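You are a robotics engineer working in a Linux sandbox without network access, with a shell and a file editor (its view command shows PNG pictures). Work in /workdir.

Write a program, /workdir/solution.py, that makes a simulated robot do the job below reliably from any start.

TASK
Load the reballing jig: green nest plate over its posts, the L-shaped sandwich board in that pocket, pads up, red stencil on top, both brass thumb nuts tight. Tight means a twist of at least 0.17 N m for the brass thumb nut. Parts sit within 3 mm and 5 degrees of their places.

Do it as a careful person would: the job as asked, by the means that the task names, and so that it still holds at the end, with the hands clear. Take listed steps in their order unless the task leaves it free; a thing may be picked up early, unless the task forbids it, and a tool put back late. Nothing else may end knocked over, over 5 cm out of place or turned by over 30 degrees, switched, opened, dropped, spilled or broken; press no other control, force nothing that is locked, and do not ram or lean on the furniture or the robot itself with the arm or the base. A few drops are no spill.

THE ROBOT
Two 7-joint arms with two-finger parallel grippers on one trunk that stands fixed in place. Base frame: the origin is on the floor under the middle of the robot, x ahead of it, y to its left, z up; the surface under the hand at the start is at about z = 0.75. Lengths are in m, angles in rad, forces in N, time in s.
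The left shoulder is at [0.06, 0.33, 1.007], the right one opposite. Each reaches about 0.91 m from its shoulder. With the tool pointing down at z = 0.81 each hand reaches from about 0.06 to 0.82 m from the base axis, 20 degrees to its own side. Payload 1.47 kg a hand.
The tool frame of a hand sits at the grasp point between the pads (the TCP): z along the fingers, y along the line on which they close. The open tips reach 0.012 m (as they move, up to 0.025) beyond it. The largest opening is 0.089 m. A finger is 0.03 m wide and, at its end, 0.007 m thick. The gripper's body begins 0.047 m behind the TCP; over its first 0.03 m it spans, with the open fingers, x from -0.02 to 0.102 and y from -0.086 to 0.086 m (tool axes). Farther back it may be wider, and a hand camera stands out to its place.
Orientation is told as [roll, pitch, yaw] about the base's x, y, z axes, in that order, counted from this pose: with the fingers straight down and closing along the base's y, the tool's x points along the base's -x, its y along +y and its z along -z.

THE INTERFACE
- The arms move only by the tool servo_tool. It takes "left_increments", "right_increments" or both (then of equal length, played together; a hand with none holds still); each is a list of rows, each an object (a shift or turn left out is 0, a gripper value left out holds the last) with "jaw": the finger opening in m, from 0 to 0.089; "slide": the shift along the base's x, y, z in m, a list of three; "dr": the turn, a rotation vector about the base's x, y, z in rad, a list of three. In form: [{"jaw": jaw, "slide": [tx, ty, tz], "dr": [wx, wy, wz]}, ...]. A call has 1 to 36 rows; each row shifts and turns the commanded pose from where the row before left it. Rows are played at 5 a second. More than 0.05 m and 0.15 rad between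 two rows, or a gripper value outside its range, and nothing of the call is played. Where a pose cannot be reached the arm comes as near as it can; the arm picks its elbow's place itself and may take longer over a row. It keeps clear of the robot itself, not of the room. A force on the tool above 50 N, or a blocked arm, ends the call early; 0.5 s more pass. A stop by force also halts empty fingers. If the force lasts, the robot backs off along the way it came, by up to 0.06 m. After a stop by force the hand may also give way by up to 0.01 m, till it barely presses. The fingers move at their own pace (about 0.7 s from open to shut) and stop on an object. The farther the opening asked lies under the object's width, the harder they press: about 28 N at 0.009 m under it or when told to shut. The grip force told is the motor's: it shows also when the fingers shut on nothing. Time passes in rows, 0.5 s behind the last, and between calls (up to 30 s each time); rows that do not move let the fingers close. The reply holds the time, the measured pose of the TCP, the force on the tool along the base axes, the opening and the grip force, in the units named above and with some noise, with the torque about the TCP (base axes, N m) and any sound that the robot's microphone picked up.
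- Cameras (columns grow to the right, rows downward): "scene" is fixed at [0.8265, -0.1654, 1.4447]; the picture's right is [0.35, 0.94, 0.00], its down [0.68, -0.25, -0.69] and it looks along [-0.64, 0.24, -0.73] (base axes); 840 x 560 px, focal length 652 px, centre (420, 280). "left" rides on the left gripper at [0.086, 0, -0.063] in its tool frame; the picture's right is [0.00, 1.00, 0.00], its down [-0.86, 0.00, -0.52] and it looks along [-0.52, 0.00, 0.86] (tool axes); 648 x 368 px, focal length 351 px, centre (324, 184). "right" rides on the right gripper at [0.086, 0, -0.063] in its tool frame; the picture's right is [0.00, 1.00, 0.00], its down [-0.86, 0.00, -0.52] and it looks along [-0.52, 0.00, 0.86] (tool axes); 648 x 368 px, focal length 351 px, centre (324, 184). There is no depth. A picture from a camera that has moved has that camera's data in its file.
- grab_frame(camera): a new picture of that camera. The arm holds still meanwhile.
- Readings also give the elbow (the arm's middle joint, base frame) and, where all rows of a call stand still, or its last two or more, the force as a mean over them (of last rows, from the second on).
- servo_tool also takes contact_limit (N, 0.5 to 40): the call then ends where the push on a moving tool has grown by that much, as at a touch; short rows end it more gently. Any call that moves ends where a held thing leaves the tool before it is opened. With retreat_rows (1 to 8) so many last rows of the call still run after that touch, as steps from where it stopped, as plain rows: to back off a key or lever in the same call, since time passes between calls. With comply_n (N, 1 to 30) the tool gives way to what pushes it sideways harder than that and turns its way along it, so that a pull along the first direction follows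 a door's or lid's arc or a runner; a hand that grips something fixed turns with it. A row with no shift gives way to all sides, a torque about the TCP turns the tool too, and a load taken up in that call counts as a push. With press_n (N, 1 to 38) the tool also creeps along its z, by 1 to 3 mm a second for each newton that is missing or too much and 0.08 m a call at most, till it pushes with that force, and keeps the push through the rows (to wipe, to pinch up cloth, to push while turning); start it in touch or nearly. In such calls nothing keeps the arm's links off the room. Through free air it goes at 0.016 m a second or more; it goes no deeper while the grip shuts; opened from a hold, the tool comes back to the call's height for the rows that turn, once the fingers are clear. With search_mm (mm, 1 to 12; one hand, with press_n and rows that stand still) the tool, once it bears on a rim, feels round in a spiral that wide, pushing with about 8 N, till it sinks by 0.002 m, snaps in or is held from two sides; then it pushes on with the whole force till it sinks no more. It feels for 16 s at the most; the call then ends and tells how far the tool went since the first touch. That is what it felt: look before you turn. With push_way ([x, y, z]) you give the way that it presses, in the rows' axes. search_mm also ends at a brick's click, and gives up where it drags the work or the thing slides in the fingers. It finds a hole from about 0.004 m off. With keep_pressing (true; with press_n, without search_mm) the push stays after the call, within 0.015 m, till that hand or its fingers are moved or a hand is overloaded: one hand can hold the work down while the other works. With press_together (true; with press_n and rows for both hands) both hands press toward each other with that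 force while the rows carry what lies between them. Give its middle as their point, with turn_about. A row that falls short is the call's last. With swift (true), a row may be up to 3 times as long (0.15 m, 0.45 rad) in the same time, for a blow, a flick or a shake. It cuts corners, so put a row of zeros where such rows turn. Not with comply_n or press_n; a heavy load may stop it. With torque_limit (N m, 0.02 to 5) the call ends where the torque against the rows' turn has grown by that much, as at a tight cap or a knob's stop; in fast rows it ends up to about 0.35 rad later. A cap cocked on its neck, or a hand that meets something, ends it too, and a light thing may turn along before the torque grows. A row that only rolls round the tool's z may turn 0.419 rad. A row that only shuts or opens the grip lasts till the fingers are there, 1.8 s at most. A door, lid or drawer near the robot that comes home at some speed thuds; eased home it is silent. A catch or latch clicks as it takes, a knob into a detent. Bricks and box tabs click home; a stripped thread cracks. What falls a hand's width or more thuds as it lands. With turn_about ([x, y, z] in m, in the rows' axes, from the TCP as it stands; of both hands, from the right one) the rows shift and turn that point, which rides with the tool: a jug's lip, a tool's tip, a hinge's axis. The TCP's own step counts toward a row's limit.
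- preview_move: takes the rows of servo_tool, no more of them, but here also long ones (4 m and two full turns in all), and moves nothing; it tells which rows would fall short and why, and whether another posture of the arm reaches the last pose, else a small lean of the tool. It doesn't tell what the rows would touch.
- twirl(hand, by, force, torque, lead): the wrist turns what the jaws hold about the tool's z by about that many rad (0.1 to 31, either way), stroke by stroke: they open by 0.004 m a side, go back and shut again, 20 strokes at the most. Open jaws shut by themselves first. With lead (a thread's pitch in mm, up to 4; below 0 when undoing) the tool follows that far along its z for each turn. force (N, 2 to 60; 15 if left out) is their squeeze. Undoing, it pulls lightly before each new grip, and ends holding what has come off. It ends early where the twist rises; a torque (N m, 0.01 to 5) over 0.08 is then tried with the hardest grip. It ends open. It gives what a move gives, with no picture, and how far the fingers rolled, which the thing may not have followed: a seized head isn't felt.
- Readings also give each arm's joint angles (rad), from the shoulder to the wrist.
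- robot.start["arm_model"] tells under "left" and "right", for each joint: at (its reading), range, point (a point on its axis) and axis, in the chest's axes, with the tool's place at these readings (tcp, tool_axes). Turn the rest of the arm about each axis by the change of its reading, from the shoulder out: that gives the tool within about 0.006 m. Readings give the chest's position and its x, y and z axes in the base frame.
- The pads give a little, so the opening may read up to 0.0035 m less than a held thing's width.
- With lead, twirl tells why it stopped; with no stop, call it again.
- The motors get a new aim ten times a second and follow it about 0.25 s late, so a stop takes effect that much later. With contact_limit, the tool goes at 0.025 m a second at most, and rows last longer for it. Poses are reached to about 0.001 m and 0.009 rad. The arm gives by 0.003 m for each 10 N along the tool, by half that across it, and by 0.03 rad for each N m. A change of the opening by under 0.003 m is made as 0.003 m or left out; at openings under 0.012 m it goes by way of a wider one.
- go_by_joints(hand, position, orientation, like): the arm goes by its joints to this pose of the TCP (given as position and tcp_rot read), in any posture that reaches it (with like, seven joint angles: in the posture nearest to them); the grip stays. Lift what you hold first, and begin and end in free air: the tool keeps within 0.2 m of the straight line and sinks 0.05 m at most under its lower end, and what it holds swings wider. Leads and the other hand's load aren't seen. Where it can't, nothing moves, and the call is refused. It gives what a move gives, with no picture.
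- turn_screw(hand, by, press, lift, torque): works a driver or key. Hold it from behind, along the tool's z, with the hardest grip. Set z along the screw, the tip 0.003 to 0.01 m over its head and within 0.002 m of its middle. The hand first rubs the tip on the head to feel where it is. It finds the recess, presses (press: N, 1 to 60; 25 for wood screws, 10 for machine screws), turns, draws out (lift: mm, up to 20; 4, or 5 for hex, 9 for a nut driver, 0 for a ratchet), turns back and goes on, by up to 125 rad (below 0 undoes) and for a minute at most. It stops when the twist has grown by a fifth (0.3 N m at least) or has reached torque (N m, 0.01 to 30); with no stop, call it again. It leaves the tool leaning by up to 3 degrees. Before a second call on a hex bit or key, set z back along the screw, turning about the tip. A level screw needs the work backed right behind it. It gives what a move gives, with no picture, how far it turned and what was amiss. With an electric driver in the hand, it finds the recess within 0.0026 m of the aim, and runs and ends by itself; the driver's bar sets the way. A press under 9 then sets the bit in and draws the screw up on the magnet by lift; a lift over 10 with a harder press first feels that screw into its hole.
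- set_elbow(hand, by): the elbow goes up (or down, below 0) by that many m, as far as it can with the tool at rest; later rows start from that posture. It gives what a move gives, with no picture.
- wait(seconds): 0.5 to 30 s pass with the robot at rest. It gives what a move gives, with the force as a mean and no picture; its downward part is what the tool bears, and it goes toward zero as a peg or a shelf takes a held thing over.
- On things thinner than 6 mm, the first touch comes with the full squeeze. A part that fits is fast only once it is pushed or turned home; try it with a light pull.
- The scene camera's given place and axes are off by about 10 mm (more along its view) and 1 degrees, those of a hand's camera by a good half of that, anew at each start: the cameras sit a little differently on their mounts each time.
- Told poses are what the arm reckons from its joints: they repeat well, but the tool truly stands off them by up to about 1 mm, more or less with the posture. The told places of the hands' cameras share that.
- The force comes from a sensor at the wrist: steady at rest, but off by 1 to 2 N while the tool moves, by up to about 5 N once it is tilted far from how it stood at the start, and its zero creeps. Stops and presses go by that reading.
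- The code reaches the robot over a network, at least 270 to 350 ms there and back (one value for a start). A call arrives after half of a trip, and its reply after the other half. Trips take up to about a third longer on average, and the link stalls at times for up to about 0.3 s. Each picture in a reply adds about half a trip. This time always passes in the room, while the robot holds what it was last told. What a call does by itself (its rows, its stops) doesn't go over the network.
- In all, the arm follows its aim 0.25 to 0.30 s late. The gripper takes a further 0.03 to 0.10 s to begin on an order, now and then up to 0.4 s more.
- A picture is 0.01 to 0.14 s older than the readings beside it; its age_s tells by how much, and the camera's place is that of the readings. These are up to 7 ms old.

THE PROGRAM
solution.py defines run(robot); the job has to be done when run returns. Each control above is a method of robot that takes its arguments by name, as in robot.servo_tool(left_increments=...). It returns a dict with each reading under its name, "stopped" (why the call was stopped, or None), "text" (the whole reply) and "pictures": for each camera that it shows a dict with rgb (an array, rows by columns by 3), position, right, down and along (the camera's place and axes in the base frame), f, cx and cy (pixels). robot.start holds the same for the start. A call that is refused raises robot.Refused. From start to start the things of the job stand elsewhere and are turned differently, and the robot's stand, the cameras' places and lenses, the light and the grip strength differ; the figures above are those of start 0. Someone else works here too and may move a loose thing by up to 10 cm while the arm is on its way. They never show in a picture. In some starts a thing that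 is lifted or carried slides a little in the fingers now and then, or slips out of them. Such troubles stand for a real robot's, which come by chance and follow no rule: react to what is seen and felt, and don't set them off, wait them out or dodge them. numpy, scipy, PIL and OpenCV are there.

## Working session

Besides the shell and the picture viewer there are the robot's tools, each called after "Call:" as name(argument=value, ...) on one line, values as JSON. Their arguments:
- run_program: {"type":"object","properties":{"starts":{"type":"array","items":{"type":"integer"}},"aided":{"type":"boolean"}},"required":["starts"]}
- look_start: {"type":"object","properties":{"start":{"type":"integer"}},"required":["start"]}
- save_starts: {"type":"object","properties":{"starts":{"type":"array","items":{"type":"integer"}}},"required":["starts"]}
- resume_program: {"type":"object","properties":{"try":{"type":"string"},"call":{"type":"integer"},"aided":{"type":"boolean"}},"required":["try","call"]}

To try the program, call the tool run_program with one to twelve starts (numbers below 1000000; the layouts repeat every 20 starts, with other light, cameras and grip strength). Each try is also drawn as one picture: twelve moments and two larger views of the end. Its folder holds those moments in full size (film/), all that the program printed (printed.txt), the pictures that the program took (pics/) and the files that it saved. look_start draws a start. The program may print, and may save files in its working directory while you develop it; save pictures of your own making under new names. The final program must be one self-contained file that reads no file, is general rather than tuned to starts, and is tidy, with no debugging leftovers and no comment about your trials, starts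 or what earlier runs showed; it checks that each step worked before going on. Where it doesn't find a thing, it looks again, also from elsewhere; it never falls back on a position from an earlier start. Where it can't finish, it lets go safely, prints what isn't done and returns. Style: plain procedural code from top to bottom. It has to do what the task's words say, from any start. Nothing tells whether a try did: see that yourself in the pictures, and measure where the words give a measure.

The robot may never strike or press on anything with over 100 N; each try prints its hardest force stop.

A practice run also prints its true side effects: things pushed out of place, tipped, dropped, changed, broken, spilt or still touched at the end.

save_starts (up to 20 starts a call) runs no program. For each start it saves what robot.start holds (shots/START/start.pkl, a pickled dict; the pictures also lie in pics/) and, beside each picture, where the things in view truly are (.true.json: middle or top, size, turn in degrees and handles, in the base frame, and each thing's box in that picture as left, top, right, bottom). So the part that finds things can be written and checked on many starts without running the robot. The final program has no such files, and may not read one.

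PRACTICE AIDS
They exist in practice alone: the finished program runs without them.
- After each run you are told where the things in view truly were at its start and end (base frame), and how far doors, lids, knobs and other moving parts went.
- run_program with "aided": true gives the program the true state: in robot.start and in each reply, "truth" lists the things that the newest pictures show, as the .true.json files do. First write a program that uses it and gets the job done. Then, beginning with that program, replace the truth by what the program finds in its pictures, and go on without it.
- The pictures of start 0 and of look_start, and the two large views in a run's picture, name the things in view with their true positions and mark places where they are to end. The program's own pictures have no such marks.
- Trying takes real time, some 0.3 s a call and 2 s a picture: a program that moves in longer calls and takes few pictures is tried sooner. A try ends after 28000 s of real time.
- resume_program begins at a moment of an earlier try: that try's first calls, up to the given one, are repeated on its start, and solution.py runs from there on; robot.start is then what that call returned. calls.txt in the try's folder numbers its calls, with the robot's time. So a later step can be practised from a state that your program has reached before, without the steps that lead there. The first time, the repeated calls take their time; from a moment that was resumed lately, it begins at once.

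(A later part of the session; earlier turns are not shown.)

```bash
cd /workdir; f=runs/025_start1011/debug.txt; n=$(grep -n "fell 179" $f | cut -d: -f1); sed -n "$((n-8)),$((n+62))p" $f | sed 's/np.float64//g; s/  */ /g' | cut -c1-215
```

```text
 . 496.1 examine>travel>pass_over>rise l [476.1 12.1 898.8] rot [-0. -0. 1.21] F [-0.2 -0.1 -0.2] w 0.0889 g 0 q [-0.4, 0.6, 1.2, 1.9, -0.6, 1.1, -0.9] 
 . 502.4 examine>travel>pass_over>move l [549. 76.7 920. ] rot [ 0. -0. -1.76] F [-0.3 0.1 -0.1] w 0.0889 g 0 q [-0.0, 0.4, 0.6, 1.8, -0.2, 1.1, 2.0] 
 . 506.0 examine>travel>pass_over>move l [568.1 56.2 919.8] rot [ 0. -0. -3.06] F [-0.4 -0.2 -0.1] w 0.0889 g 0 q [-0.1, 0.5, 0.8, 1.6, -0.4, 1.1, 0.8] 
 . 509.8 examine>travel>pass_over>move l [552.7 31.7 918.7] rot [0. 0. 1.92] F [-0.1 -0.1 -0.1] w 0.0889 g 0 q [-0.2, 0.6, 1.0, 1.6, -0.6, 1.2, -0.3] 
[510] #27 examined nut left [545.5 54.1 764.6] [179.72 -0.37 -1.34] share 0.82 | [ 0.1 0. -0.4] [ 0. 0.15 16.82]
 tilt 179 middle [545.4 54.1 757.6]
[510] #28 examined nut left [434.5 106.5 750.1] [ 0.16 -2.18 -0.44] share 0.95 | [-91.1 -81.9 15.8] [-177.94 -26.64 5.05]
 tilt 2 middle [434.2 106.5 757.1]
fell 179
[510] grip left {'place': (5.510910596163089e-19, 0.009, (1.5707963267948966), 0.024), 'side': 3.141592653589793, 'lean': -0.36, 'play': 0.012, 'margin': 0.004}
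 . 522.9 grasp>travel>pass_over>move l [545.4 54.5 838.8] rot [-0.01 -0.36 -1.25] F [-0.3 -0.6 0.4] w 0.0359 g 0 q [-0.1, 0.4, 0.5, 2.1, 0.2, 0.5, 2.2] 
 . 524.4 grasp>travel>pass_over>move l [545.3 54.1 828.6] rot [-0.02 -0.37 -1.25] F [-0.3 -0.4 0.4] w 0.0359 g 0 q [-0.1, 0.4, 0.5, 2.1, 0.2, 0.4, 2.1] 
[524] #29 measure nut left [545.6 54.3 764.2] [177.7 27.78 -1.39] share 0.49 | [ 0.1 -0.1 -0. ] [-0. 0. -0.]
 . 526.2 examine>travel>pass_over>rise l [544.8 54.2 839.4] rot [-0.02 -0.37 -1.25] F [-0.4 -0.6 0. ] w 0.0359 g 0 q [-0.1, 0.4, 0.6, 2.1, 0.2, 0.5, 2.1] 
 . 529.2 examine>travel>pass_over>move l [551.7 59.5 869.8] rot [-0.01 0. -2.36] F [-0.3 0. -0.1] w 0.0889 g 0 q [0.0, 0.5, 0.6, 1.8, -0.3, 1.0, 1.5] 
 . 532.8 examine>travel>pass_over>move l [551.2 48.9 868.9] rot [ 0. -0. 2.62] F [-0.3 0. -0.1] w 0.0889 g 0 q [-0.2, 0.6, 0.8, 1.8, -0.5, 1.0, 0.3] 
 . 536.7 examine>travel>pass_over>move l [542.4 46.2 869.1] rot [-0. -0. 1.33] F [-0.3 -0.1 0. ] w 0.0889 g 0 q [-0.3, 0.7, 1.1, 1.8, -0.7, 1.1, -0.9] 
[537] #30 examined nut left [434.5 106.5 750.2] [-0.45 -1.49 -0.3 ] share 0.90 | [-89.5 -83.8 15.3] [177.21 28.19 -3.58]
 tilt 2 middle [434.3 106.5 757.2]
[537] #31 examined nut left [545.4 54.1 764.8] [-90.01 155.22 1.24] share 0.88 | [-0.1 -0. -0.6] [ 1.95 -0.47 137.54]
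 tilt 179 middle [545.4 54.2 757.8]
now 179
[537] grip left {'place': (0.008693332436601612, -0.002329371405922689, (2.8797932657906435), 0.024), 'side': 0, 'lean': -0.36, 'play': 0.012, 'margin': 0.004}
 . 550.6 grasp>travel>pass_over>move l [545.3 54.8 838.7] rot [ 0. -0.36 -1.41] F [-0.6 -0.7 0.4] w 0.0359 g 0 q [-0.1, 0.4, 0.5, 2.1, 0.2, 0.5, 2.0] 
 . 552.0 grasp>travel>pass_over>move l [544. 53.8 828.3] rot [ 0. -0.36 -1.41] F [-0.7 -0.5 0.3] w 0.0359 g 0 q [-0.1, 0.4, 0.5, 2.1, 0.2, 0.5, 2.0] 
[552] #32 measure nut left [545.3 54.2 764.2] [-120.63 132.62 1.02] share 0.46 | [-0.1 0.1 0. ] [0. 0. 0.]
 . 553.9 examine>travel>pass_over>rise l [544.1 52.9 839.5] rot [ 0.01 -0.36 -1.41] F [-0.4 -0.6 0.2] w 0.0359 g 0 q [-0.1, 0.4, 0.6, 2.1, 0.2, 0.5, 2.0] 
 . 556.6 examine>travel>pass_over>move l [551.5 60.8 869.3] rot [ 0. -0. -2.36] F [-0.5 0. -0.1] w 0.0889 g 0 q [0.0, 0.5, 0.5, 1.8, -0.3, 1.0, 1.5] 
 . 560.4 examine>travel>pass_over>move l [551.1 48.6 868.7] rot [0. 0. 2.62] F [-0.3 -0.3 0.3] w 0.0889 g 0 q [-0.1, 0.5, 0.8, 1.8, -0.4, 1.0, 0.3] 
 . 564.0 examine>travel>pass_over>move l [542.6 45.5 869. ] rot [0. 0. 1.33] F [-0.3 -0.2 0.2] w 0.0889 g 0 q [-0.3, 0.7, 1.0, 1.8, -0.6, 1.1, -0.9] 
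[564] #33 examined nut left [434.2 106.6 750.1] [-0.39 -1.54 -0.31] share 0.86 | [-41.6 115.6 14.8] [-121.34 132.7 3.1 ]
 tilt 2 middle [434.1 106.7 757.1]
[564] #34 examined nut left [545.3 54.1 764.7] [-89.97 155.06 1.4 ] share 0.88 | [-0. 0.1 -0.5] [ 0.03 -0.18 24.33]
 tilt 179 middle [545.4 54.2 757.7]
now 179
[564] grip left {'place': (0.007794228634059948, -0.004499999999999999, (2.6179938779914944), 0.024), 'side': 0, 'lean': -0.36, 'play': 0.012, 'margin': 0.004}
 . 578.4 grasp>travel>pass_over>move l [542.3 54.4 839.5] rot [ 0.01 -0.36 -1.2 ] F [-0.7 -0.4 0.2] w 0.0364 g 0 q [0.1, 0.3, 0.4, 2.1, 0.2, 0.4, 2.2] 
 . 580.0 grasp>travel>pass_over>move l [544.1 54.2 828. ] rot [ 0.01 -0.36 -1.2 ] F [-0.5 -0.6 0.3] w 0.0364 g 0 q [0.0, 0.4, 0.4, 2.1, 0.2, 0.4, 2.2] 
[580] #35 measure nut left [545.5 54.4 764.2] [-116.7 135.89 1.17] share 0.51 | [-0.3 -0.1 0. ] [ 0. 0. -0.]
 . 581.9 examine>travel>pass_over>rise l [543.8 54.2 839.5] rot [ 0.01 -0.36 -1.2 ] F [-0.5 -0.5 0. ] w 0.0364 g 0 q [0.0, 0.3, 0.5, 2.1, 0.2, 0.4, 2.2] 
 . 585.0 examine>travel>pass_over>move l [550.6 59.5 868.9] rot [ 0. 0. -2.36] F [-0.4 0. -0.1] w 0.0889 g 0 q [0.1, 0.4, 0.5, 1.8, -0.3, 0.9, 1.5] 
 . 588.8 examine>travel>pass_over>move l [551.8 48.8 869.6] rot [0. 0. 2.63] F [-0.6 0. 0.1] w 0.0889 g 0 q [-0.1, 0.5, 0.7, 1.8, -0.4, 1.0, 0.3] 
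 . 592.6 examine>travel>pass_over>move l [541.6 45.9 868.8] rot [-0. -0. 1.32] F [-0.5 0. 0. ] w 0.0889 g 0 q [-0.3, 0.6, 1.0, 1.8, -0.6, 1.1, -0.9] 
[593] #36 examined nut left [434.1 106.7 749.8] [-0.04 -1.04 -0.21] share 0.88 | [-34.9 117.9 15.1] [ 117.43 -136.26 -2.29]
 tilt 1 middle [434. 106.7 756.8]
[593] #37 examined nut left [545.4 54.3 764.6] [ 90.31 -155.69 -1.33] share 0.89 | [-0.2 -0. -0.4] [-0.44 0.58 21.08]
 tilt 179 middle [545.4 54.4 757.6]
now 179
[593] grip left {'place': (0.008693332436601614, 0.0023293714059226863, (0.2617993877991494), 0.024), 'side': 3.141592653589793, 'lean': -0.36, 'play': 0.012, 'margin': 0.004}
 . 606.7 grasp>travel>pass_over>move l [545.2 54.9 841. ] rot [-0. -0.36 -1.3 ] F [-0.7 -0.4 0.3] w 0.0356 g 0 q [0.1, 0.4, 0.4, 2.1, 0.3, 0.5, 2.0] 
 . 608.4 grasp>travel>pass_over>move l [544. 54.3 827.4] rot [-0. -0.36 -1.3 ] F [-0.8 -0.6 0.4] w 0.0356 g 0 q [0.1, 0.4, 0.4, 2.1, 0.3, 0.5, 2.0] 
[608] #38 measure nut left [545.6 54.3 764.2] [-156.16 88.67 1.16] share 0.50 | [ 0.1 -0.1 -0. ] [-0. 0. -0.]
 . 610.2 examine>travel>pass_over>rise l [544.1 54.3 839.5] rot [-0. -0.36 -1.3 ] F [-0.5 -0.1 0.4] w 0.0356 g 0 q [0.1, 0.4, 0.4, 2.1, 0.3, 0.5, 2.0] 
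 . 613.1 examine>travel>pass_over>move l [550.9 59. 869.7] rot [ 0. 0. -2.36] F [-0.5 -0.2 -0.3] w 0.0889 g 0 q [0.1, 0.4, 0.4, 1.8, -0.2, 1.0, 1.4] 
 . 616.9 examine>travel>pass_over>move l [552.1 49.2 869.2] rot [0. 0. 2.63] F [-0.4 0. -0.3] w 0.0889 g 0 q [-0.1, 0.5, 0.7, 1.8, -0.4, 1.0, 0.3] 
 . 620.8 examine>travel>pass_over>move l [541.5 46.3 869.2] rot [0. 0. 1.32] F [-0.5 0. 0. ] w 0.0889 g 0 q [-0.2, 0.6, 0.9, 1.8, -0.5, 1.0, -0.9] 
[621] #39 examined nut left [434.5 106.4 750.3] [-1. -1.33 0. ] share 0.87 | [-101.4 68.6 15.4] [155.94 -88.56 -3.74]
 tilt 2 middle [434.3 106.5 757.3]
[621] #40 examined nut left [545.4 54.2 764.7] [-179.8 0. 1.18] share 0.88 | [ 0.1 0.1 -0.5] [ -0.65 -0.02 -59.18]
 tilt 179 middle [545.3 54.2 757.7]
now 179
[621] grip left {'place': (0.0045000000000000005, 0.007794228634059947, (1.0471975511965976), 0.024), 'side': 3.141592653589793, 'lean': -0.36, 'play': 0.012, 'margin': 0.004}
 . 634.8 grasp>travel>pass_over>move l [545.3 54.8 840.4] rot [-0.02 -0.36 -1.3 ] F [-0.4 -0.5 0.2] w 0.0356 g 0 q [0.1, 0.4, 0.4, 2.1, 0.3, 0.5, 2.0] 
 . 636.5 grasp>travel>pass_over>move l [544.7 54.2 828. ] rot [-0.01 -0.36 -1.31] F [-0.6 -0.5 0.4] w 0.0356 g 0 q [0.1, 0.4, 0.4, 2.1, 0.3, 0.5, 2.0] 
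[636] #41 measure nut left [545.4 54.7 764.2] [-178.37 23.35 1.22] share 0.54 | [-0.1 -0.6 0. ] [0. 0. 0.]
 . 638.4 examine>travel>pass_over>rise l [544. 54.2 839.7] rot [-0.01 -0.36 -1.31] F [-0.5 -0.3 0.1] w 0.0356 g 0 q [0.1, 0.4, 0.4, 2.1, 0.3, 0.5, 2.0] 
 . 641.3 examine>travel>pass_over>move l [551.4 59.1 869.7] rot [ 0. 0. -2.36] F [-0.5 -0.1 -0.1] w 0.0889 g 0 q [0.1, 0.4, 0.4, 1.8, -0.2, 0.9, 1.4] 
 . 645.1 examine>travel>pass_over>move l [553.1 49.6 868.2] rot [-0. 0. 2.63] F [-0.5 -0.1 0. ] w 0.0889 g 0 q [-0.0, 0.5, 0.6, 1.8, -0.4, 1.0, 0.2] 
 . 648.9 examine>travel>pass_over>move l [541.9 44.9 869.8] rot [-0. -0. 1.33] F [-0.3 -0.1 0. ] w 0.0889 g 0 q [-0.2, 0.6, 0.9, 1.8, -0.5, 1.0, -1.0] 
[649] #42 examined nut left [434.2 106.4 750.2] [-1.58 -0.71 0.35] share 0.88 | [-120.7 -21.9 15.6] [176.83 -23.68 -2.63]
 tilt 2 middle [434.1 106.6 757.2]
```

```bash
cd /workdir; cat m.py; python m.py 25 1011 29 31 32 35; f=runs/025_start1008/debug.txt; n=$(grep -n "fell 91" $f | cut -d: -f1); sed -n "$((n-4)),\$p" $f | grep -v "examine>travel" | sed 's/np.float64//g; s/  */ /g' | cut -c1-190 | head -70
```

```text
import sys,cv2,numpy as np,glob
d=glob.glob('runs/%03d_start%s'%(int(sys.argv[1]),sys.argv[2]))[0]
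ims=[cv2.imread('%s/o%03d.jpg'%(d,int(n))) for n in sys.argv[3:]]
ims=[cv2.resize(i,(972,552),interpolation=cv2.INTER_AREA) for i in ims]
if len(ims)%2 and len(ims)>1: ims.append(ims[0]*0)
cv2.imwrite('v/a.png',np.vstack([np.hstack(ims[i:i+2]) for i in range(0,len(ims),2)]))
 tilt 91 middle [473.4 109. 762.5]
[305] #16 examined nut left [466.8 111.3 762.5] [32.07 85.29 3.01] share 0.72 | [ 34.5 -19.9 12.5] [32.07 85.29 3.01]
 TRUE [0.474, 0.108, 0.762] yaw 73.0 tilt 90 [0.745, 0.779]
 tilt 91 middle [473.4 109.1 762.4]
fell 91
[305] grip left {'place': (0.0, 0.0, (0.0), 0.024), 'side': 3.141592653589793, 'lean': 0, 'play': 0.012, 'margin': 0.004}
 . 313.5 grasp>travel>pass_over>move l [476.2 108.9 839.5] rot [0. 0. 2.81] F [ 0.6 -0.2 -0.8] w 0.0356 g 0 q [-0.1, 0.2, 0.6, 2.2, -0.2, 0.8, 0.3] 
 . 314.8 grasp>travel>pass_over>move l [475.7 108.5 836.5] rot [0. 0. 2.81] F [ 0.5 -0.5 -0.8] w 0.0356 g 0 q [-0.1, 0.2, 0.6, 2.2, -0.2, 0.7, 0.3] 
[315] #17 measure nut left [466.2 111.7 762.3] [ 14.91 90.28 -14.61] share 0.53 | [ 0. 0.1 -0.6] [-0. -0. 0.]
 TRUE [0.474, 0.108, 0.762] yaw 73.0 tilt 90 [0.745, 0.779]
[325] #18 examined nut left [466.4 110.6 763.3] [ 12.35 92.92 -12.34] share 0.62 | [-1.1 -0.8 -0.2] [-3.14 2.31 -0.6 ]
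 TRUE [0.474, 0.108, 0.762] yaw 73.0 tilt 90 [0.745, 0.779]
 tilt 93 middle [473.1 108.7 762.9]
[325] #19 examined nut left [466.7 111.1 762.3] [30.7 82.94 3.38] share 0.62 | [ 0. -0.3 0.1] [-1.1 -2.61 22.44]
 TRUE [0.474, 0.108, 0.762] yaw 73.0 tilt 90 [0.745, 0.779]
 tilt 88 middle [473.4 108.9 762.5]
[325] #20 examined nut left [466.9 111.4 761.8] [35.33 78.97 6.08] share 0.63 | [0.5 0.2 0.1] [ 0.38 -5. 27.84]
 TRUE [0.474, 0.108, 0.762] yaw 73.0 tilt 90 [0.745, 0.779]
 tilt 86 middle [473.5 109. 762.2]
now 86
[325] grip left {'place': (0.005, 0.0, (0.0), 0.024), 'side': 3.141592653589793, 'lean': 0, 'play': 0.012, 'margin': 0.004}
 . 334.1 grasp>travel>pass_over>move l [475.7 107.8 839.8] rot [ 0. -0. 2.79] F [ 0.1 -0.2 -0.8] w 0.0364 g 0 q [-0.0, 0.2, 0.5, 2.2, -0.2, 0.8, 0.3] 
 . 335.5 grasp>travel>pass_over>move l [476.6 108.3 835.6] rot [ 0. -0. 2.79] F [ 0.6 -0.6 -1. ] w 0.0364 g 0 q [-0.0, 0.2, 0.5, 2.2, -0.2, 0.7, 0.3] 
[336] #21 measure nut left [467.1 111.8 761.7] [ 15.31 85.47 -16.29] share 0.58 | [0. 0.4 0.1] [-0. 0. 0.]
 TRUE [0.474, 0.108, 0.762] yaw 73.0 tilt 90 [0.745, 0.779]
[346] #22 examined nut left [466.3 111. 763.2] [ 12.53 91.98 -12.52] share 0.63 | [-1.5 -0.6 -0.3] [-4.47 6.11 -0.31]
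 TRUE [0.474, 0.108, 0.762] yaw 73.0 tilt 90 [0.745, 0.779]
 tilt 93 middle [473. 109.1 762.9]
[346] #23 examined nut left [466.7 111.4 762.3] [33.88 80.29 7.39] share 0.61 | [-0.6 -0.2 -0.2] [-1.87 1.1 27.61]
 TRUE [0.474, 0.108, 0.762] yaw 73.0 tilt 90 [0.745, 0.779]
 tilt 87 middle [473.3 109.2 762.7]
[346] #24 examined nut left [466.3 111. 763.1] [ 12.6 91.53 -12.59] share 0.62 | [-1.5 -0.6 -0.3] [-4.36 5.67 -0.24]
 TRUE [0.474, 0.108, 0.762] yaw 73.0 tilt 90 [0.745, 0.779]
 tilt 92 middle [473.1 109.1 762.9]
now 87
[346] grip left {'place': (0.005, 0.0, (0.0), 0.024), 'side': 3.141592653589793, 'lean': 0, 'play': 0.012, 'margin': 0.004}
 . 354.7 grasp>travel>pass_over>move l [476.6 108.7 838.9] rot [ 0.01 -0. 2.83] F [ 0.5 -0.2 -0.7] w 0.0361 g 0 q [-0.0, 0.2, 0.5, 2.2, -0.1, 0.8, 0.3] 
 . 356.0 grasp>travel>pass_over>move l [476.2 108. 834.9] rot [0. 0. 2.82] F [ 0.5 0. -1. ] w 0.0361 g 0 q [0.0, 0.2, 0.5, 2.2, -0.2, 0.7, 0.3] 
[356] #25 measure nut left [466.4 111.7 761.8] [ 13.86 86.27 -14.59] share 0.55 | [-0. 0.2 -0.3] [-0. 0. 0.]
 TRUE [0.474, 0.108, 0.762] yaw 73.0 tilt 90 [0.745, 0.779]
[367] #26 examined nut left [466.3 111.1 762.8] [ 12.68 91.19 -12.67] share 0.66 | [-1.1 -0.4 -0.2] [-2.18 4.74 -0.23]
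 TRUE [0.474, 0.108, 0.762] yaw 73.0 tilt 90 [0.745, 0.779]
 tilt 92 middle [473. 109.1 762.6]
[367] #27 examined nut left [466.7 111.4 762. ] [33.8 79.67 7.23] share 0.66 | [-0.2 0. -0. ] [ 0.08 -0.65 27.48]
 TRUE [0.474, 0.108, 0.762] yaw 73.0 tilt 90 [0.745, 0.779]
 tilt 86 middle [473.3 109.2 762.4]
[367] #28 examined nut left [466.3 111.1 762.8] [ 12.72 91.07 -12.71] share 0.64 | [-1.1 -0.4 -0.2] [-2.12 4.63 -0.21]
 TRUE [0.474, 0.108, 0.762] yaw 73.0 tilt 90 [0.745, 0.779]
 tilt 92 middle [473.1 109.1 762.6]
now 86
[367] grip left {'place': (0.005, 0.0, (0.0), 0.024), 'side': 3.141592653589793, 'lean': 0, 'play': 0.012, 'margin': 0.004}
 . 376.1 grasp>travel>pass_over>move l [476.8 108.7 839. ] rot [ 0. -0. 2.82] F [ 0.3 -0.1 -0.8] w 0.0356 g 0 q [0.1, 0.2, 0.4, 2.2, -0.1, 0.8, 0.2] 
 . 377.4 grasp>travel>pass_over>move l [475.9 107.9 835.4] rot [-0. 0. 2.82] F [ 0.3 -0.6 -0.7] w 0.0356 g 0 q [0.1, 0.2, 0.4, 2.2, -0.1, 0.7, 0.3] 
[377] #29 measure nut left [466.3 111.7 761.7] [ 13.94 85.65 -14.82] share 0.59 | [-0. 0.2 -0.4] [-0. 0. 0.]
 TRUE [0.474, 0.108, 0.762] yaw 73.0 tilt 90 [0.745, 0.779]
[388] #30 examined nut left [466.4 111. 763.3] [ 12.5 92.58 -12.49] share 0.65 | [-1.6 -0.5 -0.1] [-2.7 6.69 -0.42]
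 TRUE [0.474, 0.108, 0.762] yaw 73.0 tilt 90 [0.745, 0.779]
 tilt 93 middle [473.1 109.1 762.9]
[388] #31 examined nut left [466.4 111. 763.3] [ 12.62 92.4 -12.61] share 0.65 | [-1.6 -0.5 -0. ] [-2.54 6.53 -0.4 ]
 TRUE [0.474, 0.108, 0.762] yaw 73.0 tilt 90 [0.745, 0.779]
 tilt 93 middle [473.1 109.1 762.9]
[388] #32 examined nut left [466.4 111. 763.2] [ 12.59 92.44 -12.58] share 0.65 | [-1.5 -0.5 -0. ] [-2.58 6.56 -0.41]
 TRUE [0.474, 0.108, 0.762] yaw 73.0 tilt 90 [0.745, 0.779]
 tilt 93 middle [473.1 109. 762.9]
now 93
[388] grip left {'place': (0.005, 0.0, (0.0), 0.024), 'side': 3.141592653589793, 'lean': 0, 'play': 0.012, 'margin': 0.004}
 . 397.0 grasp>travel>pass_over>move l [475.5 108.2 839.4] rot [0. 0. 2.86] F [ 0.1 -0.6 -1.1] w 0.0356 g 0 q [0.1, 0.2, 0.4, 2.2, -0.1, 0.7, 0.3] 
 . 398.3 grasp>travel>pass_over>move l [476.5 108.9 835.4] rot [0. 0. 2.86] F [-0.1 -0.6 -0.9] w 0.0356 g 0 q [0.1, 0.2, 0.4, 2.2, -0.1, 0.7, 0.3] 
[398] #33 measure nut left [465.9 111.1 762.7] [ 12.95 92.34 -12.29] share 0.67 | [ 0. -0. -0.5] [0. 0. 0.]
 TRUE [0.474, 0.108, 0.762] yaw 73.0 tilt 90 [0.745, 0.779]
```

View /workdir/v/a.png

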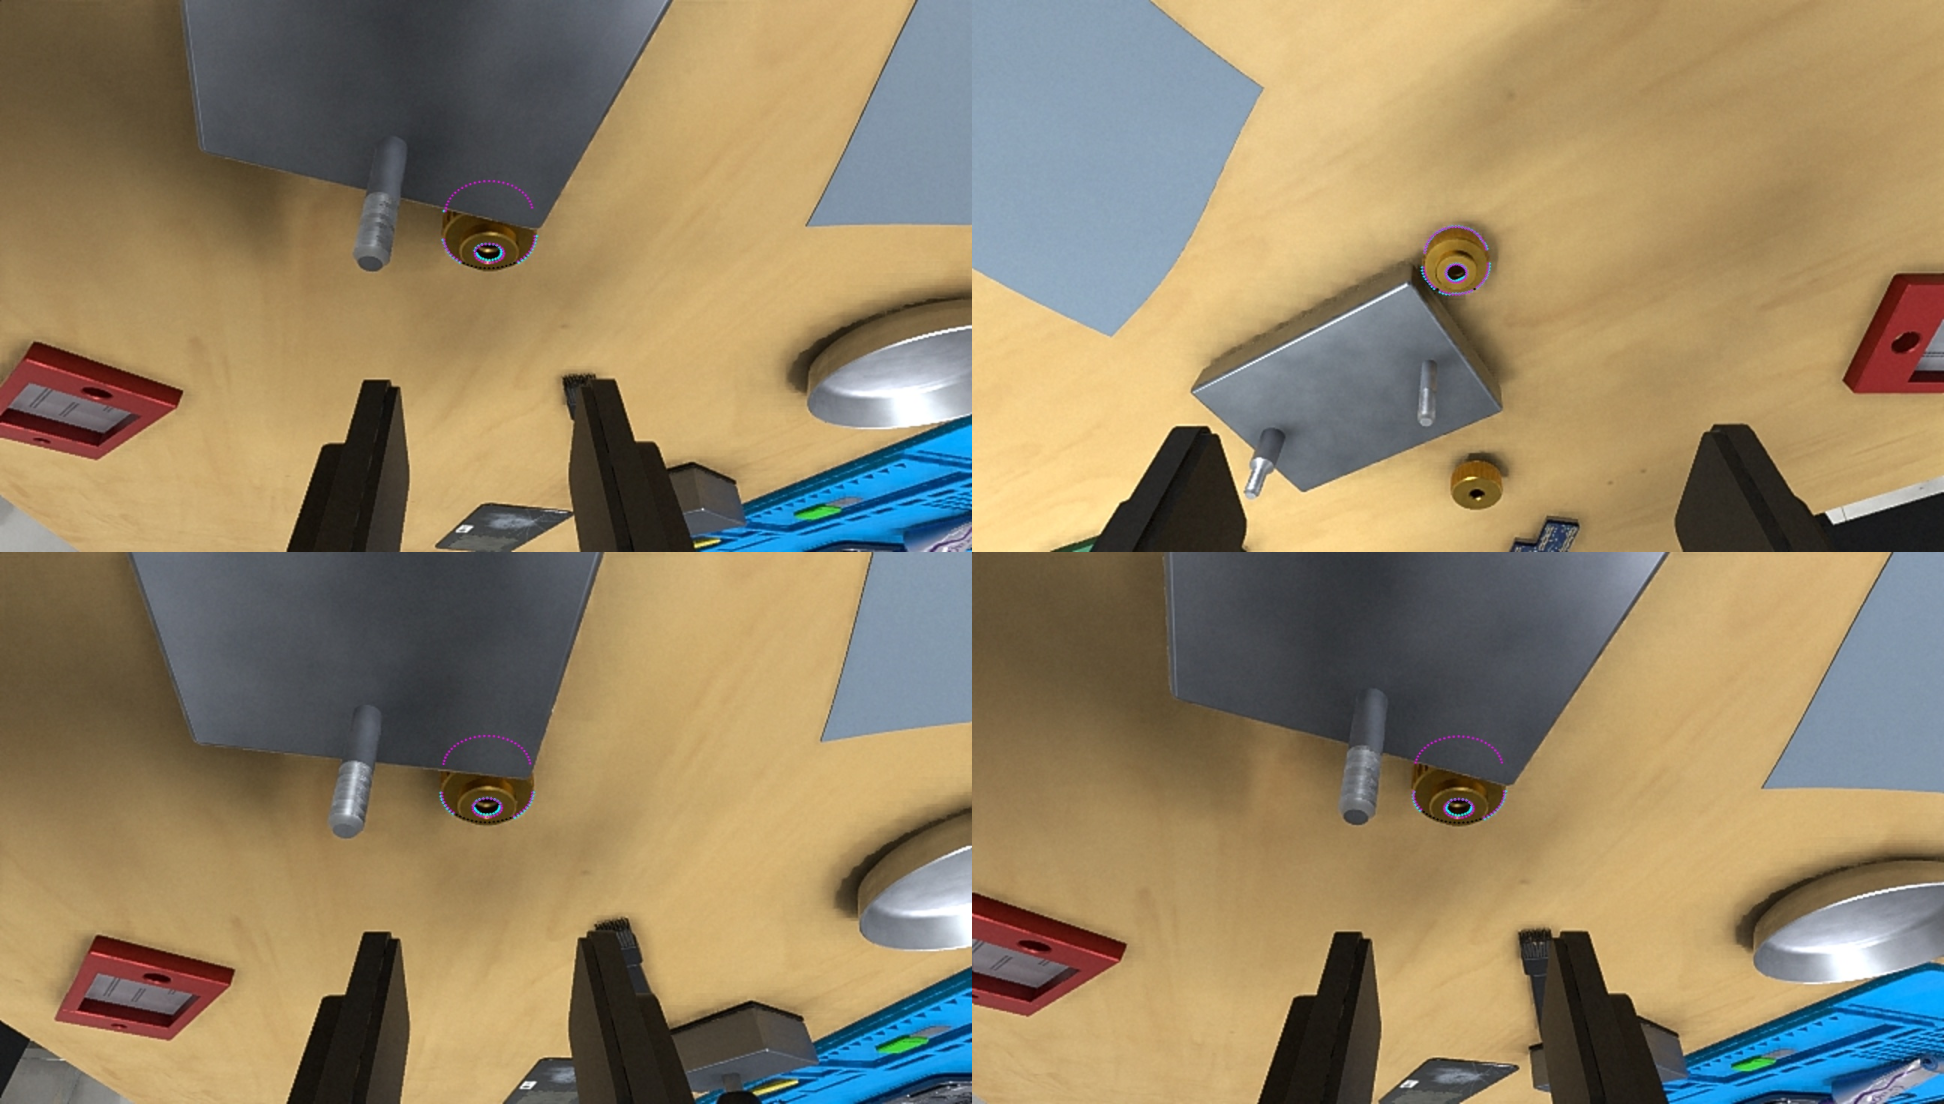

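```bash
cd /workdir; python m.py 25 1008 17 18 21 36; f=runs/025_start1008/debug.txt; grep -A12 "fell 159" -B22 $f | grep -v "examine>travel" | sed 's/np.float64//g; s/  */ /g' | cut -c1-190; f=runs/025_start1006/debug.txt; grep -B7 -A9 "falls short" $f | sed 's/np.float64//g; s/  */ /g' | cut -c1-220;  f=runs/025_start1010/debug.txt; grep -A28 "fell 89" $f | head -32| sed 's/np.float64//g; s/  */ /g' | cut -c1-260
```

```text
 . 478.4 mount>travel>pass_over>move l [431.8 111. 849.7] rot [0. 0.88 2.62] F [ 0. -0.7 -0.6] w 0.0235 g 24 q [-0.7, 0.6, 1.3, 2.9, 0.6, -1.0, -0.8] 
 . 479.8 mount>set_opening l [432.2 111. 850. ] rot [0. 0.88 2.62] F [ 0. -0.8 -0.2] w 0.0297 g 0 q [-0.7, 0.6, 1.3, 2.9, 0.6, -1.0, -0.8] 
 . 480.8 mount>set_opening l [432.1 111. 850. ] rot [0. 0.88 2.62] F [ 0.1 -0.7 -0.1] w 0.0297 g 0 q [-0.7, 0.6, 1.3, 2.9, 0.6, -1.0, -0.8] 
The nut 1 has slipped out of the fingers.
 . 483.5 mount>lost>rise l [432. 111. 898.7] rot [0. 0.89 2.62] F [ 0.5 -0.4 -0.1] w 0.0297 g 0 q [-0.6, -0.2, 1.0, 3.0, -0.3, -0.6, 0.3] 
[494] #37 examined nut left [467.1 81.9 768.2] [ 78.61 141. 8.72] share 0.91 | [ 36. -29.5 18.2] [ 78.61 141. 8.72]
 TRUE [0.47, 0.081, 0.761] yaw 75.0 tilt 161 [0.75, 0.771]
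 tilt 161 middle [469.4 81.5 761.6]
[510] #38 examined nut left [ 333.4 -146. 766.7] [101.59 -75.79 -2.8 ] share 0.32 | [ 84.4 -248.8 -29.1] [ -15.55 75.9 -110.39]
 TRUE [0.329, -0.154, 0.757] yaw 112.0 tilt 0 [0.75, 0.764]
 tilt 127 middle [ 329.9 -150.4 762.5]
[510] #39 examined nut left [466.9 82. 767.4] [-76.93 143.79 -18.98] share 0.90 | [ 0.1 0. -0.3] [ 1.05 -0.94 -67.01]
 TRUE [0.47, 0.081, 0.761] yaw 75.0 tilt 161 [0.75, 0.771]
 tilt 159 middle [469.3 81.5 760.9]
[510] #40 examined nut left [ 325.2 -155.8 757.1] [-44.49 30.28 -2.72] share 0.31 | [ 93.4 -259.9 -22.1] [ -18.52 -123.83 -56.05]
 tilt 54 middle [ 328.5 -151.2 761.2]
fell 159
Stopped: test over
 . 517.3 park>move l [ 330.8 420.4 1080.6] rot [ 0. 0. -2.82] F [ 0.4 -0.3 -1.6] w 0.0888 g 0 q [-2.3, 1.0, 2.5, 2.2, -0.6, 1.8, 0.7] 
 . 521.5 _run_code>park l [ 330.3 419.7 1079.5] rot [-0. 0. -2.82] F [ 0.6 -0.5 -1.4] w 0.0888 g 0 q [-0.3, -0.7, -0.0, 2.3, -0.0, 1.5, 0.0] 
Not done: nest, board, stencil, nut 1, nut 2
camera left [-0.6 -2.7 -3.1] [-0.67 0.32 0.42] [-0.0014 -0.0002 0.0005]
camera right [-0.2 1.9 5.4] [-0.03 0.86 -0.23] [-0.0005 -0.0004 0.0001]
[475] touch 0.0003 0.004
 . 476.4 take>grasp>reach_down>rise l [374.1 212.7 778.7] rot [ 0. -0. 1.05] F [ 0.1 -0.6 0.3] w 0.0357 g 0 q [-0.3, -0.0, 0.7, 2.7, 0.1, 0.4, -1.8] 
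[476] reached {'place': (0.0, 0.0, (1.0471975511965976), 0.024), 'side': 0, 'lean': 0, 'play': 0.012, 'margin': 0.004} -0.0007 -0.0005 [ 0.7 0. -30.1] [ 0. 0. -60.]
 . 477.9 mount>take>grasp>set_opening l [374. 212.7 778.4] rot [ 0. -0. 1.05] F [-0.1 -0.7 0.3] w 0.0241 g 21 q [-0.3, -0.0, 0.7, 2.7, 0.1, 0.4, -1.8] 
 . 479.0 mount>take>grasp>set_opening l [374.1 212.7 778.5] rot [ 0. -0. 1.05] F [ 0. -0.6 0.2] w 0.0241 g 21 q [-0.3, -0.0, 0.7, 2.7, 0.1, 0.4, -1.8] 
 . 481.1 mount>take>rise l [373.5 212.9 842.9] rot [ 0. -0. 1.05] F [ 0.1 -0.7 -0.5] w 0.0241 g 21 q [-0.2, -0.3, 0.6, 2.7, 0.2, 0.7, -1.9] 
 . 485.4 mount>travel>pass_over>move l [372.2 215.1 846.8] rot [-0.01 1.05 2.73] F [ 0.5 -2.5 -1.1] w 0.0241 g 21 q [-0.0, -0.5, 0.6, 3.1, 3.0, 0.6, -2.8] 
The left arm falls short; it starts anew from an easy posture.
 . 487.1 mount>travel>park>rise l [372.5 214.8 899. ] rot [-0.01 1.05 2.74] F [ 0.5 -2.4 -1.3] w 0.0241 g 21 q [0.1, -0.7, 0.4, 3.0, 2.8, 0.3, -2.5] 
 . 490.3 mount>travel>park>move l [ 328.9 418.3 1079.1] rot [ 0. 0. -2.82] F [ 0. -0.7 -0.3] w 0.0241 g 20 q [1.1, -0.5, -1.0, 1.9, 2.8, -1.5, -2.6] 
The left arm can't unwind from here.
 . 493.5 mount>travel>park>move l [379.4 158.8 968. ] rot [-0. 0. 2.65] F [ 0. -0.7 -0.2] w 0.0241 g 20 q [2.5, -0.6, -1.6, 1.9, 2.6, -1.3, -2.5] 
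The left arm can't unwind from here.
 . 496.7 mount>travel>park>move l [ 501.6 282.4 1098.1] rot [0. 0. 3.01] F [ 0.1 -0.6 -0.1] w 0.0241 g 21 q [3.1, -0.5, -2.8, 1.0, 3.0, -1.7, -3.1] 
The left arm can't unwind from here.
 . 499.8 mount>travel>park>move l [ 329.4 419. 1078. ] rot [ 0. 0. -2.82] F [ 0.1 -0.8 -0.3] w 0.0241 g 21 q [1.1, -0.4, -1.0, 1.9, 2.8, -1.5, -2.7] 
 . 503.4 mount>travel>pass_over>move l [365.2 248.2 885.1] rot [0. 0.9 2.9] F [ 0.4 -2.1 -0.6] w 0.0241 g 20 q [0.0, -0.7, 0.6, 3.0, 2.7, 0.1, -2.2] 
fell 89
[303] grip left {'place': (0.0, 0.0, (0.0), 0.024), 'side': 3.141592653589793, 'lean': -0.36, 'play': 0.012, 'margin': 0.004}
 . 310.0 grasp>travel>pass_over>move l [408.9 110.6 838.6] rot [ 0. -0.36 3.03] F [-0.1 0.1 0.5] w 0.0360 g 0 q [0.2, 0.3, 0.3, 2.1, 0.1, 1.1, 0.4] 
 . 311.4 grasp>travel>pass_over>move l [407.7 110.5 829.8] rot [ 0. -0.36 3.03] F [-0.1 0.1 0.7] w 0.0360 g 0 q [0.2, 0.3, 0.3, 2.1, 0.1, 1.1, 0.4] 
[311] #16 measure nut left [388.7 113.8 761.9] [ 5. 89. -5.08] share 1.00 | [-0. 0.4 -0.9] [0. 0. 0.]
 TRUE [0.398, 0.111, 0.762] yaw 82.0 tilt 90 [0.747, 0.778]
 . 313.2 take>grasp>align>move l [408.2 110.2 820.4] rot [-0.01 -0.36 3.03] F [0.1 0.3 0.4] w 0.0360 g 0 q [0.2, 0.3, 0.3, 2.1, 0.1, 1.1, 0.4] 
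 . 314.4 take>grasp>align>move l [406.9 111.4 821.8] rot [ 0. -0.36 3.04] F [-0.2 0. 0.5] w 0.0360 g 0 q [0.2, 0.3, 0.3, 2.1, 0.1, 1.1, 0.4] 
 . 315.6 take>grasp>align>move l [408. 110.4 820.5] rot [ 0. -0.36 3.03] F [-0.2 0.3 0.5] w 0.0360 g 0 q [0.2, 0.3, 0.3, 2.1, 0.1, 1.1, 0.4] 
 . 316.8 take>grasp>align>move l [406.9 110.3 821.5] rot [ 0. -0.36 3.03] F [0.1 0.3 0.4] w 0.0360 g 0 q [0.2, 0.3, 0.3, 2.1, 0.1, 1.1, 0.4] 
 . 323.6 grasp>reach_down>lower>rise l [407. 110.6 778.3] rot [ 0. -0.36 3.03] F [-0.2 0.2 0.7] w 0.0360 g 0 q [0.2, 0.4, 0.3, 2.1, 0.0, 1.0, 0.4] stopped in row 30 (left hand): the force on the tool changed by as much as was asked; the commanded pose now lies
[324] touch -0.0001 0.0015
 . 324.8 take>grasp>reach_down>rise l [406.9 110.3 780.3] rot [ 0. -0.36 3.03] F [-0.2 0.2 0.6] w 0.0360 g 0 q [0.2, 0.4, 0.3, 2.1, 0.0, 1.0, 0.4] 
[325] reached {'place': (0.0, 0.0, (0.0), 0.024), 'side': 3.141592653589793, 'lean': -0.36, 'play': 0.012, 'margin': 0.004} 0.0009 -0.0004 [ 9.6 0. -24.3] [ 101.27 -0. -148.81]
 . 326.1 move_aside>take>grasp>set_opening l [406.9 110.3 780.2] rot [ 0. -0.36 3.03] F [0. 0.2 0.6] w 0.0240 g 22 q [0.2, 0.4, 0.3, 2.1, 0.0, 1.0, 0.4] 
 . 327.1 move_aside>take>grasp>set_opening l [406.9 110.3 780.2] rot [ 0. -0.36 3.03] F [-0.1 0.1 0.4] w 0.0240 g 22 q [0.2, 0.4, 0.3, 2.1, 0.0, 1.0, 0.4] 
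 . 329.1 mount>move_aside>take>rise l [407.3 110.7 843.4] rot [ 0. -0.36 3.03] F [-0.1 0.2 0. ] w 0.0240 g 22 q [0.2, 0.2, 0.4, 2.1, 0.1, 1.1, 0.4] 
[329] lay [385. 135.6 771.4] [-37.72 51.69 65.13] [380. 120. 751.] [ 7.81 5.7 -107.54]
 . 333.5 set_down>travel>pass_over>move l [386.3 133.7 840.2] rot [0. 1.02 1.32] F [0.1 0.1 0.6] w 0.0140 g 0 q [0.3, 0.2, -0.3, 2.5, 1.1, 1.2, -2.6] stopped in row 18 (left hand): the held thing left the tool; the commanded pose is now the measured one
The nut 1 has slipped out of the fingers.
 . 335.7 move_aside>set_down>lost>rise l [386. 133.9 899.5] rot [0.01 1.02 1.32] F [0. 0.3 0.3] w 0.0140 g 0 q [0.3, 0.0, -0.3, 2.5, 1.0, 1.3, -2.5] 
 . 341.2 examine>travel>pass_over>move l [392.6 140.5 867.9] rot [ 0. 0. -2.39] F [-0.2 0.1 0.4] w 0.0885 g 0 q [-0.8, -0.5, 1.3, 2.5, 0.6, 0.9, 0.8] 
 . 344.6 examine>travel>pass_over>move l [395. 129.3 869.2] rot [0. 0. 2.61] F [0.1 0.3 0.5] w 0.0885 g 0 q [-0.6, -0.3, 1.1, 2.5, 0.3, 0.8, -0.2] 
 . 348.3 examine>travel>pass_over>move l [384.4 124.7 869.7] rot [0. 0. 1.3] F [-0.2 0. 0.6] w 0.0885 g 0 q [-0.3, -0.2, 0.9, 2.5, 0.2, 0.8, -1.5] 
[348] #17 examined nut left [292.8 226.3 750.5] [-0.68 -2.03 0. ] share 0.82 | [-92.7 91.5 0.5] [-0.68 -2.03 0. ]
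 tilt 2 middle [292.6 226.4 757.5]
[348] #18 examined nut left [374.5 203.9 764.6] [ -89.91 -155.37 0.66] share 0.96 | [-10.9 69.1 14.6] [ -89.91 -155.37 0.66]
 tilt 179 middle [374.5 203.9 757.6]
 . 352.7 examine>travel>pass_over>rise l [384. 125.1 898.6] rot [-0. 0. 1.3] F [0.2 0.2 0.3] w 0.0885 g 0 q [-0.3, -0.3, 0.8, 2.5, 0.3, 0.9, -1.5] 
--
fell 89
Stopped: test over
```

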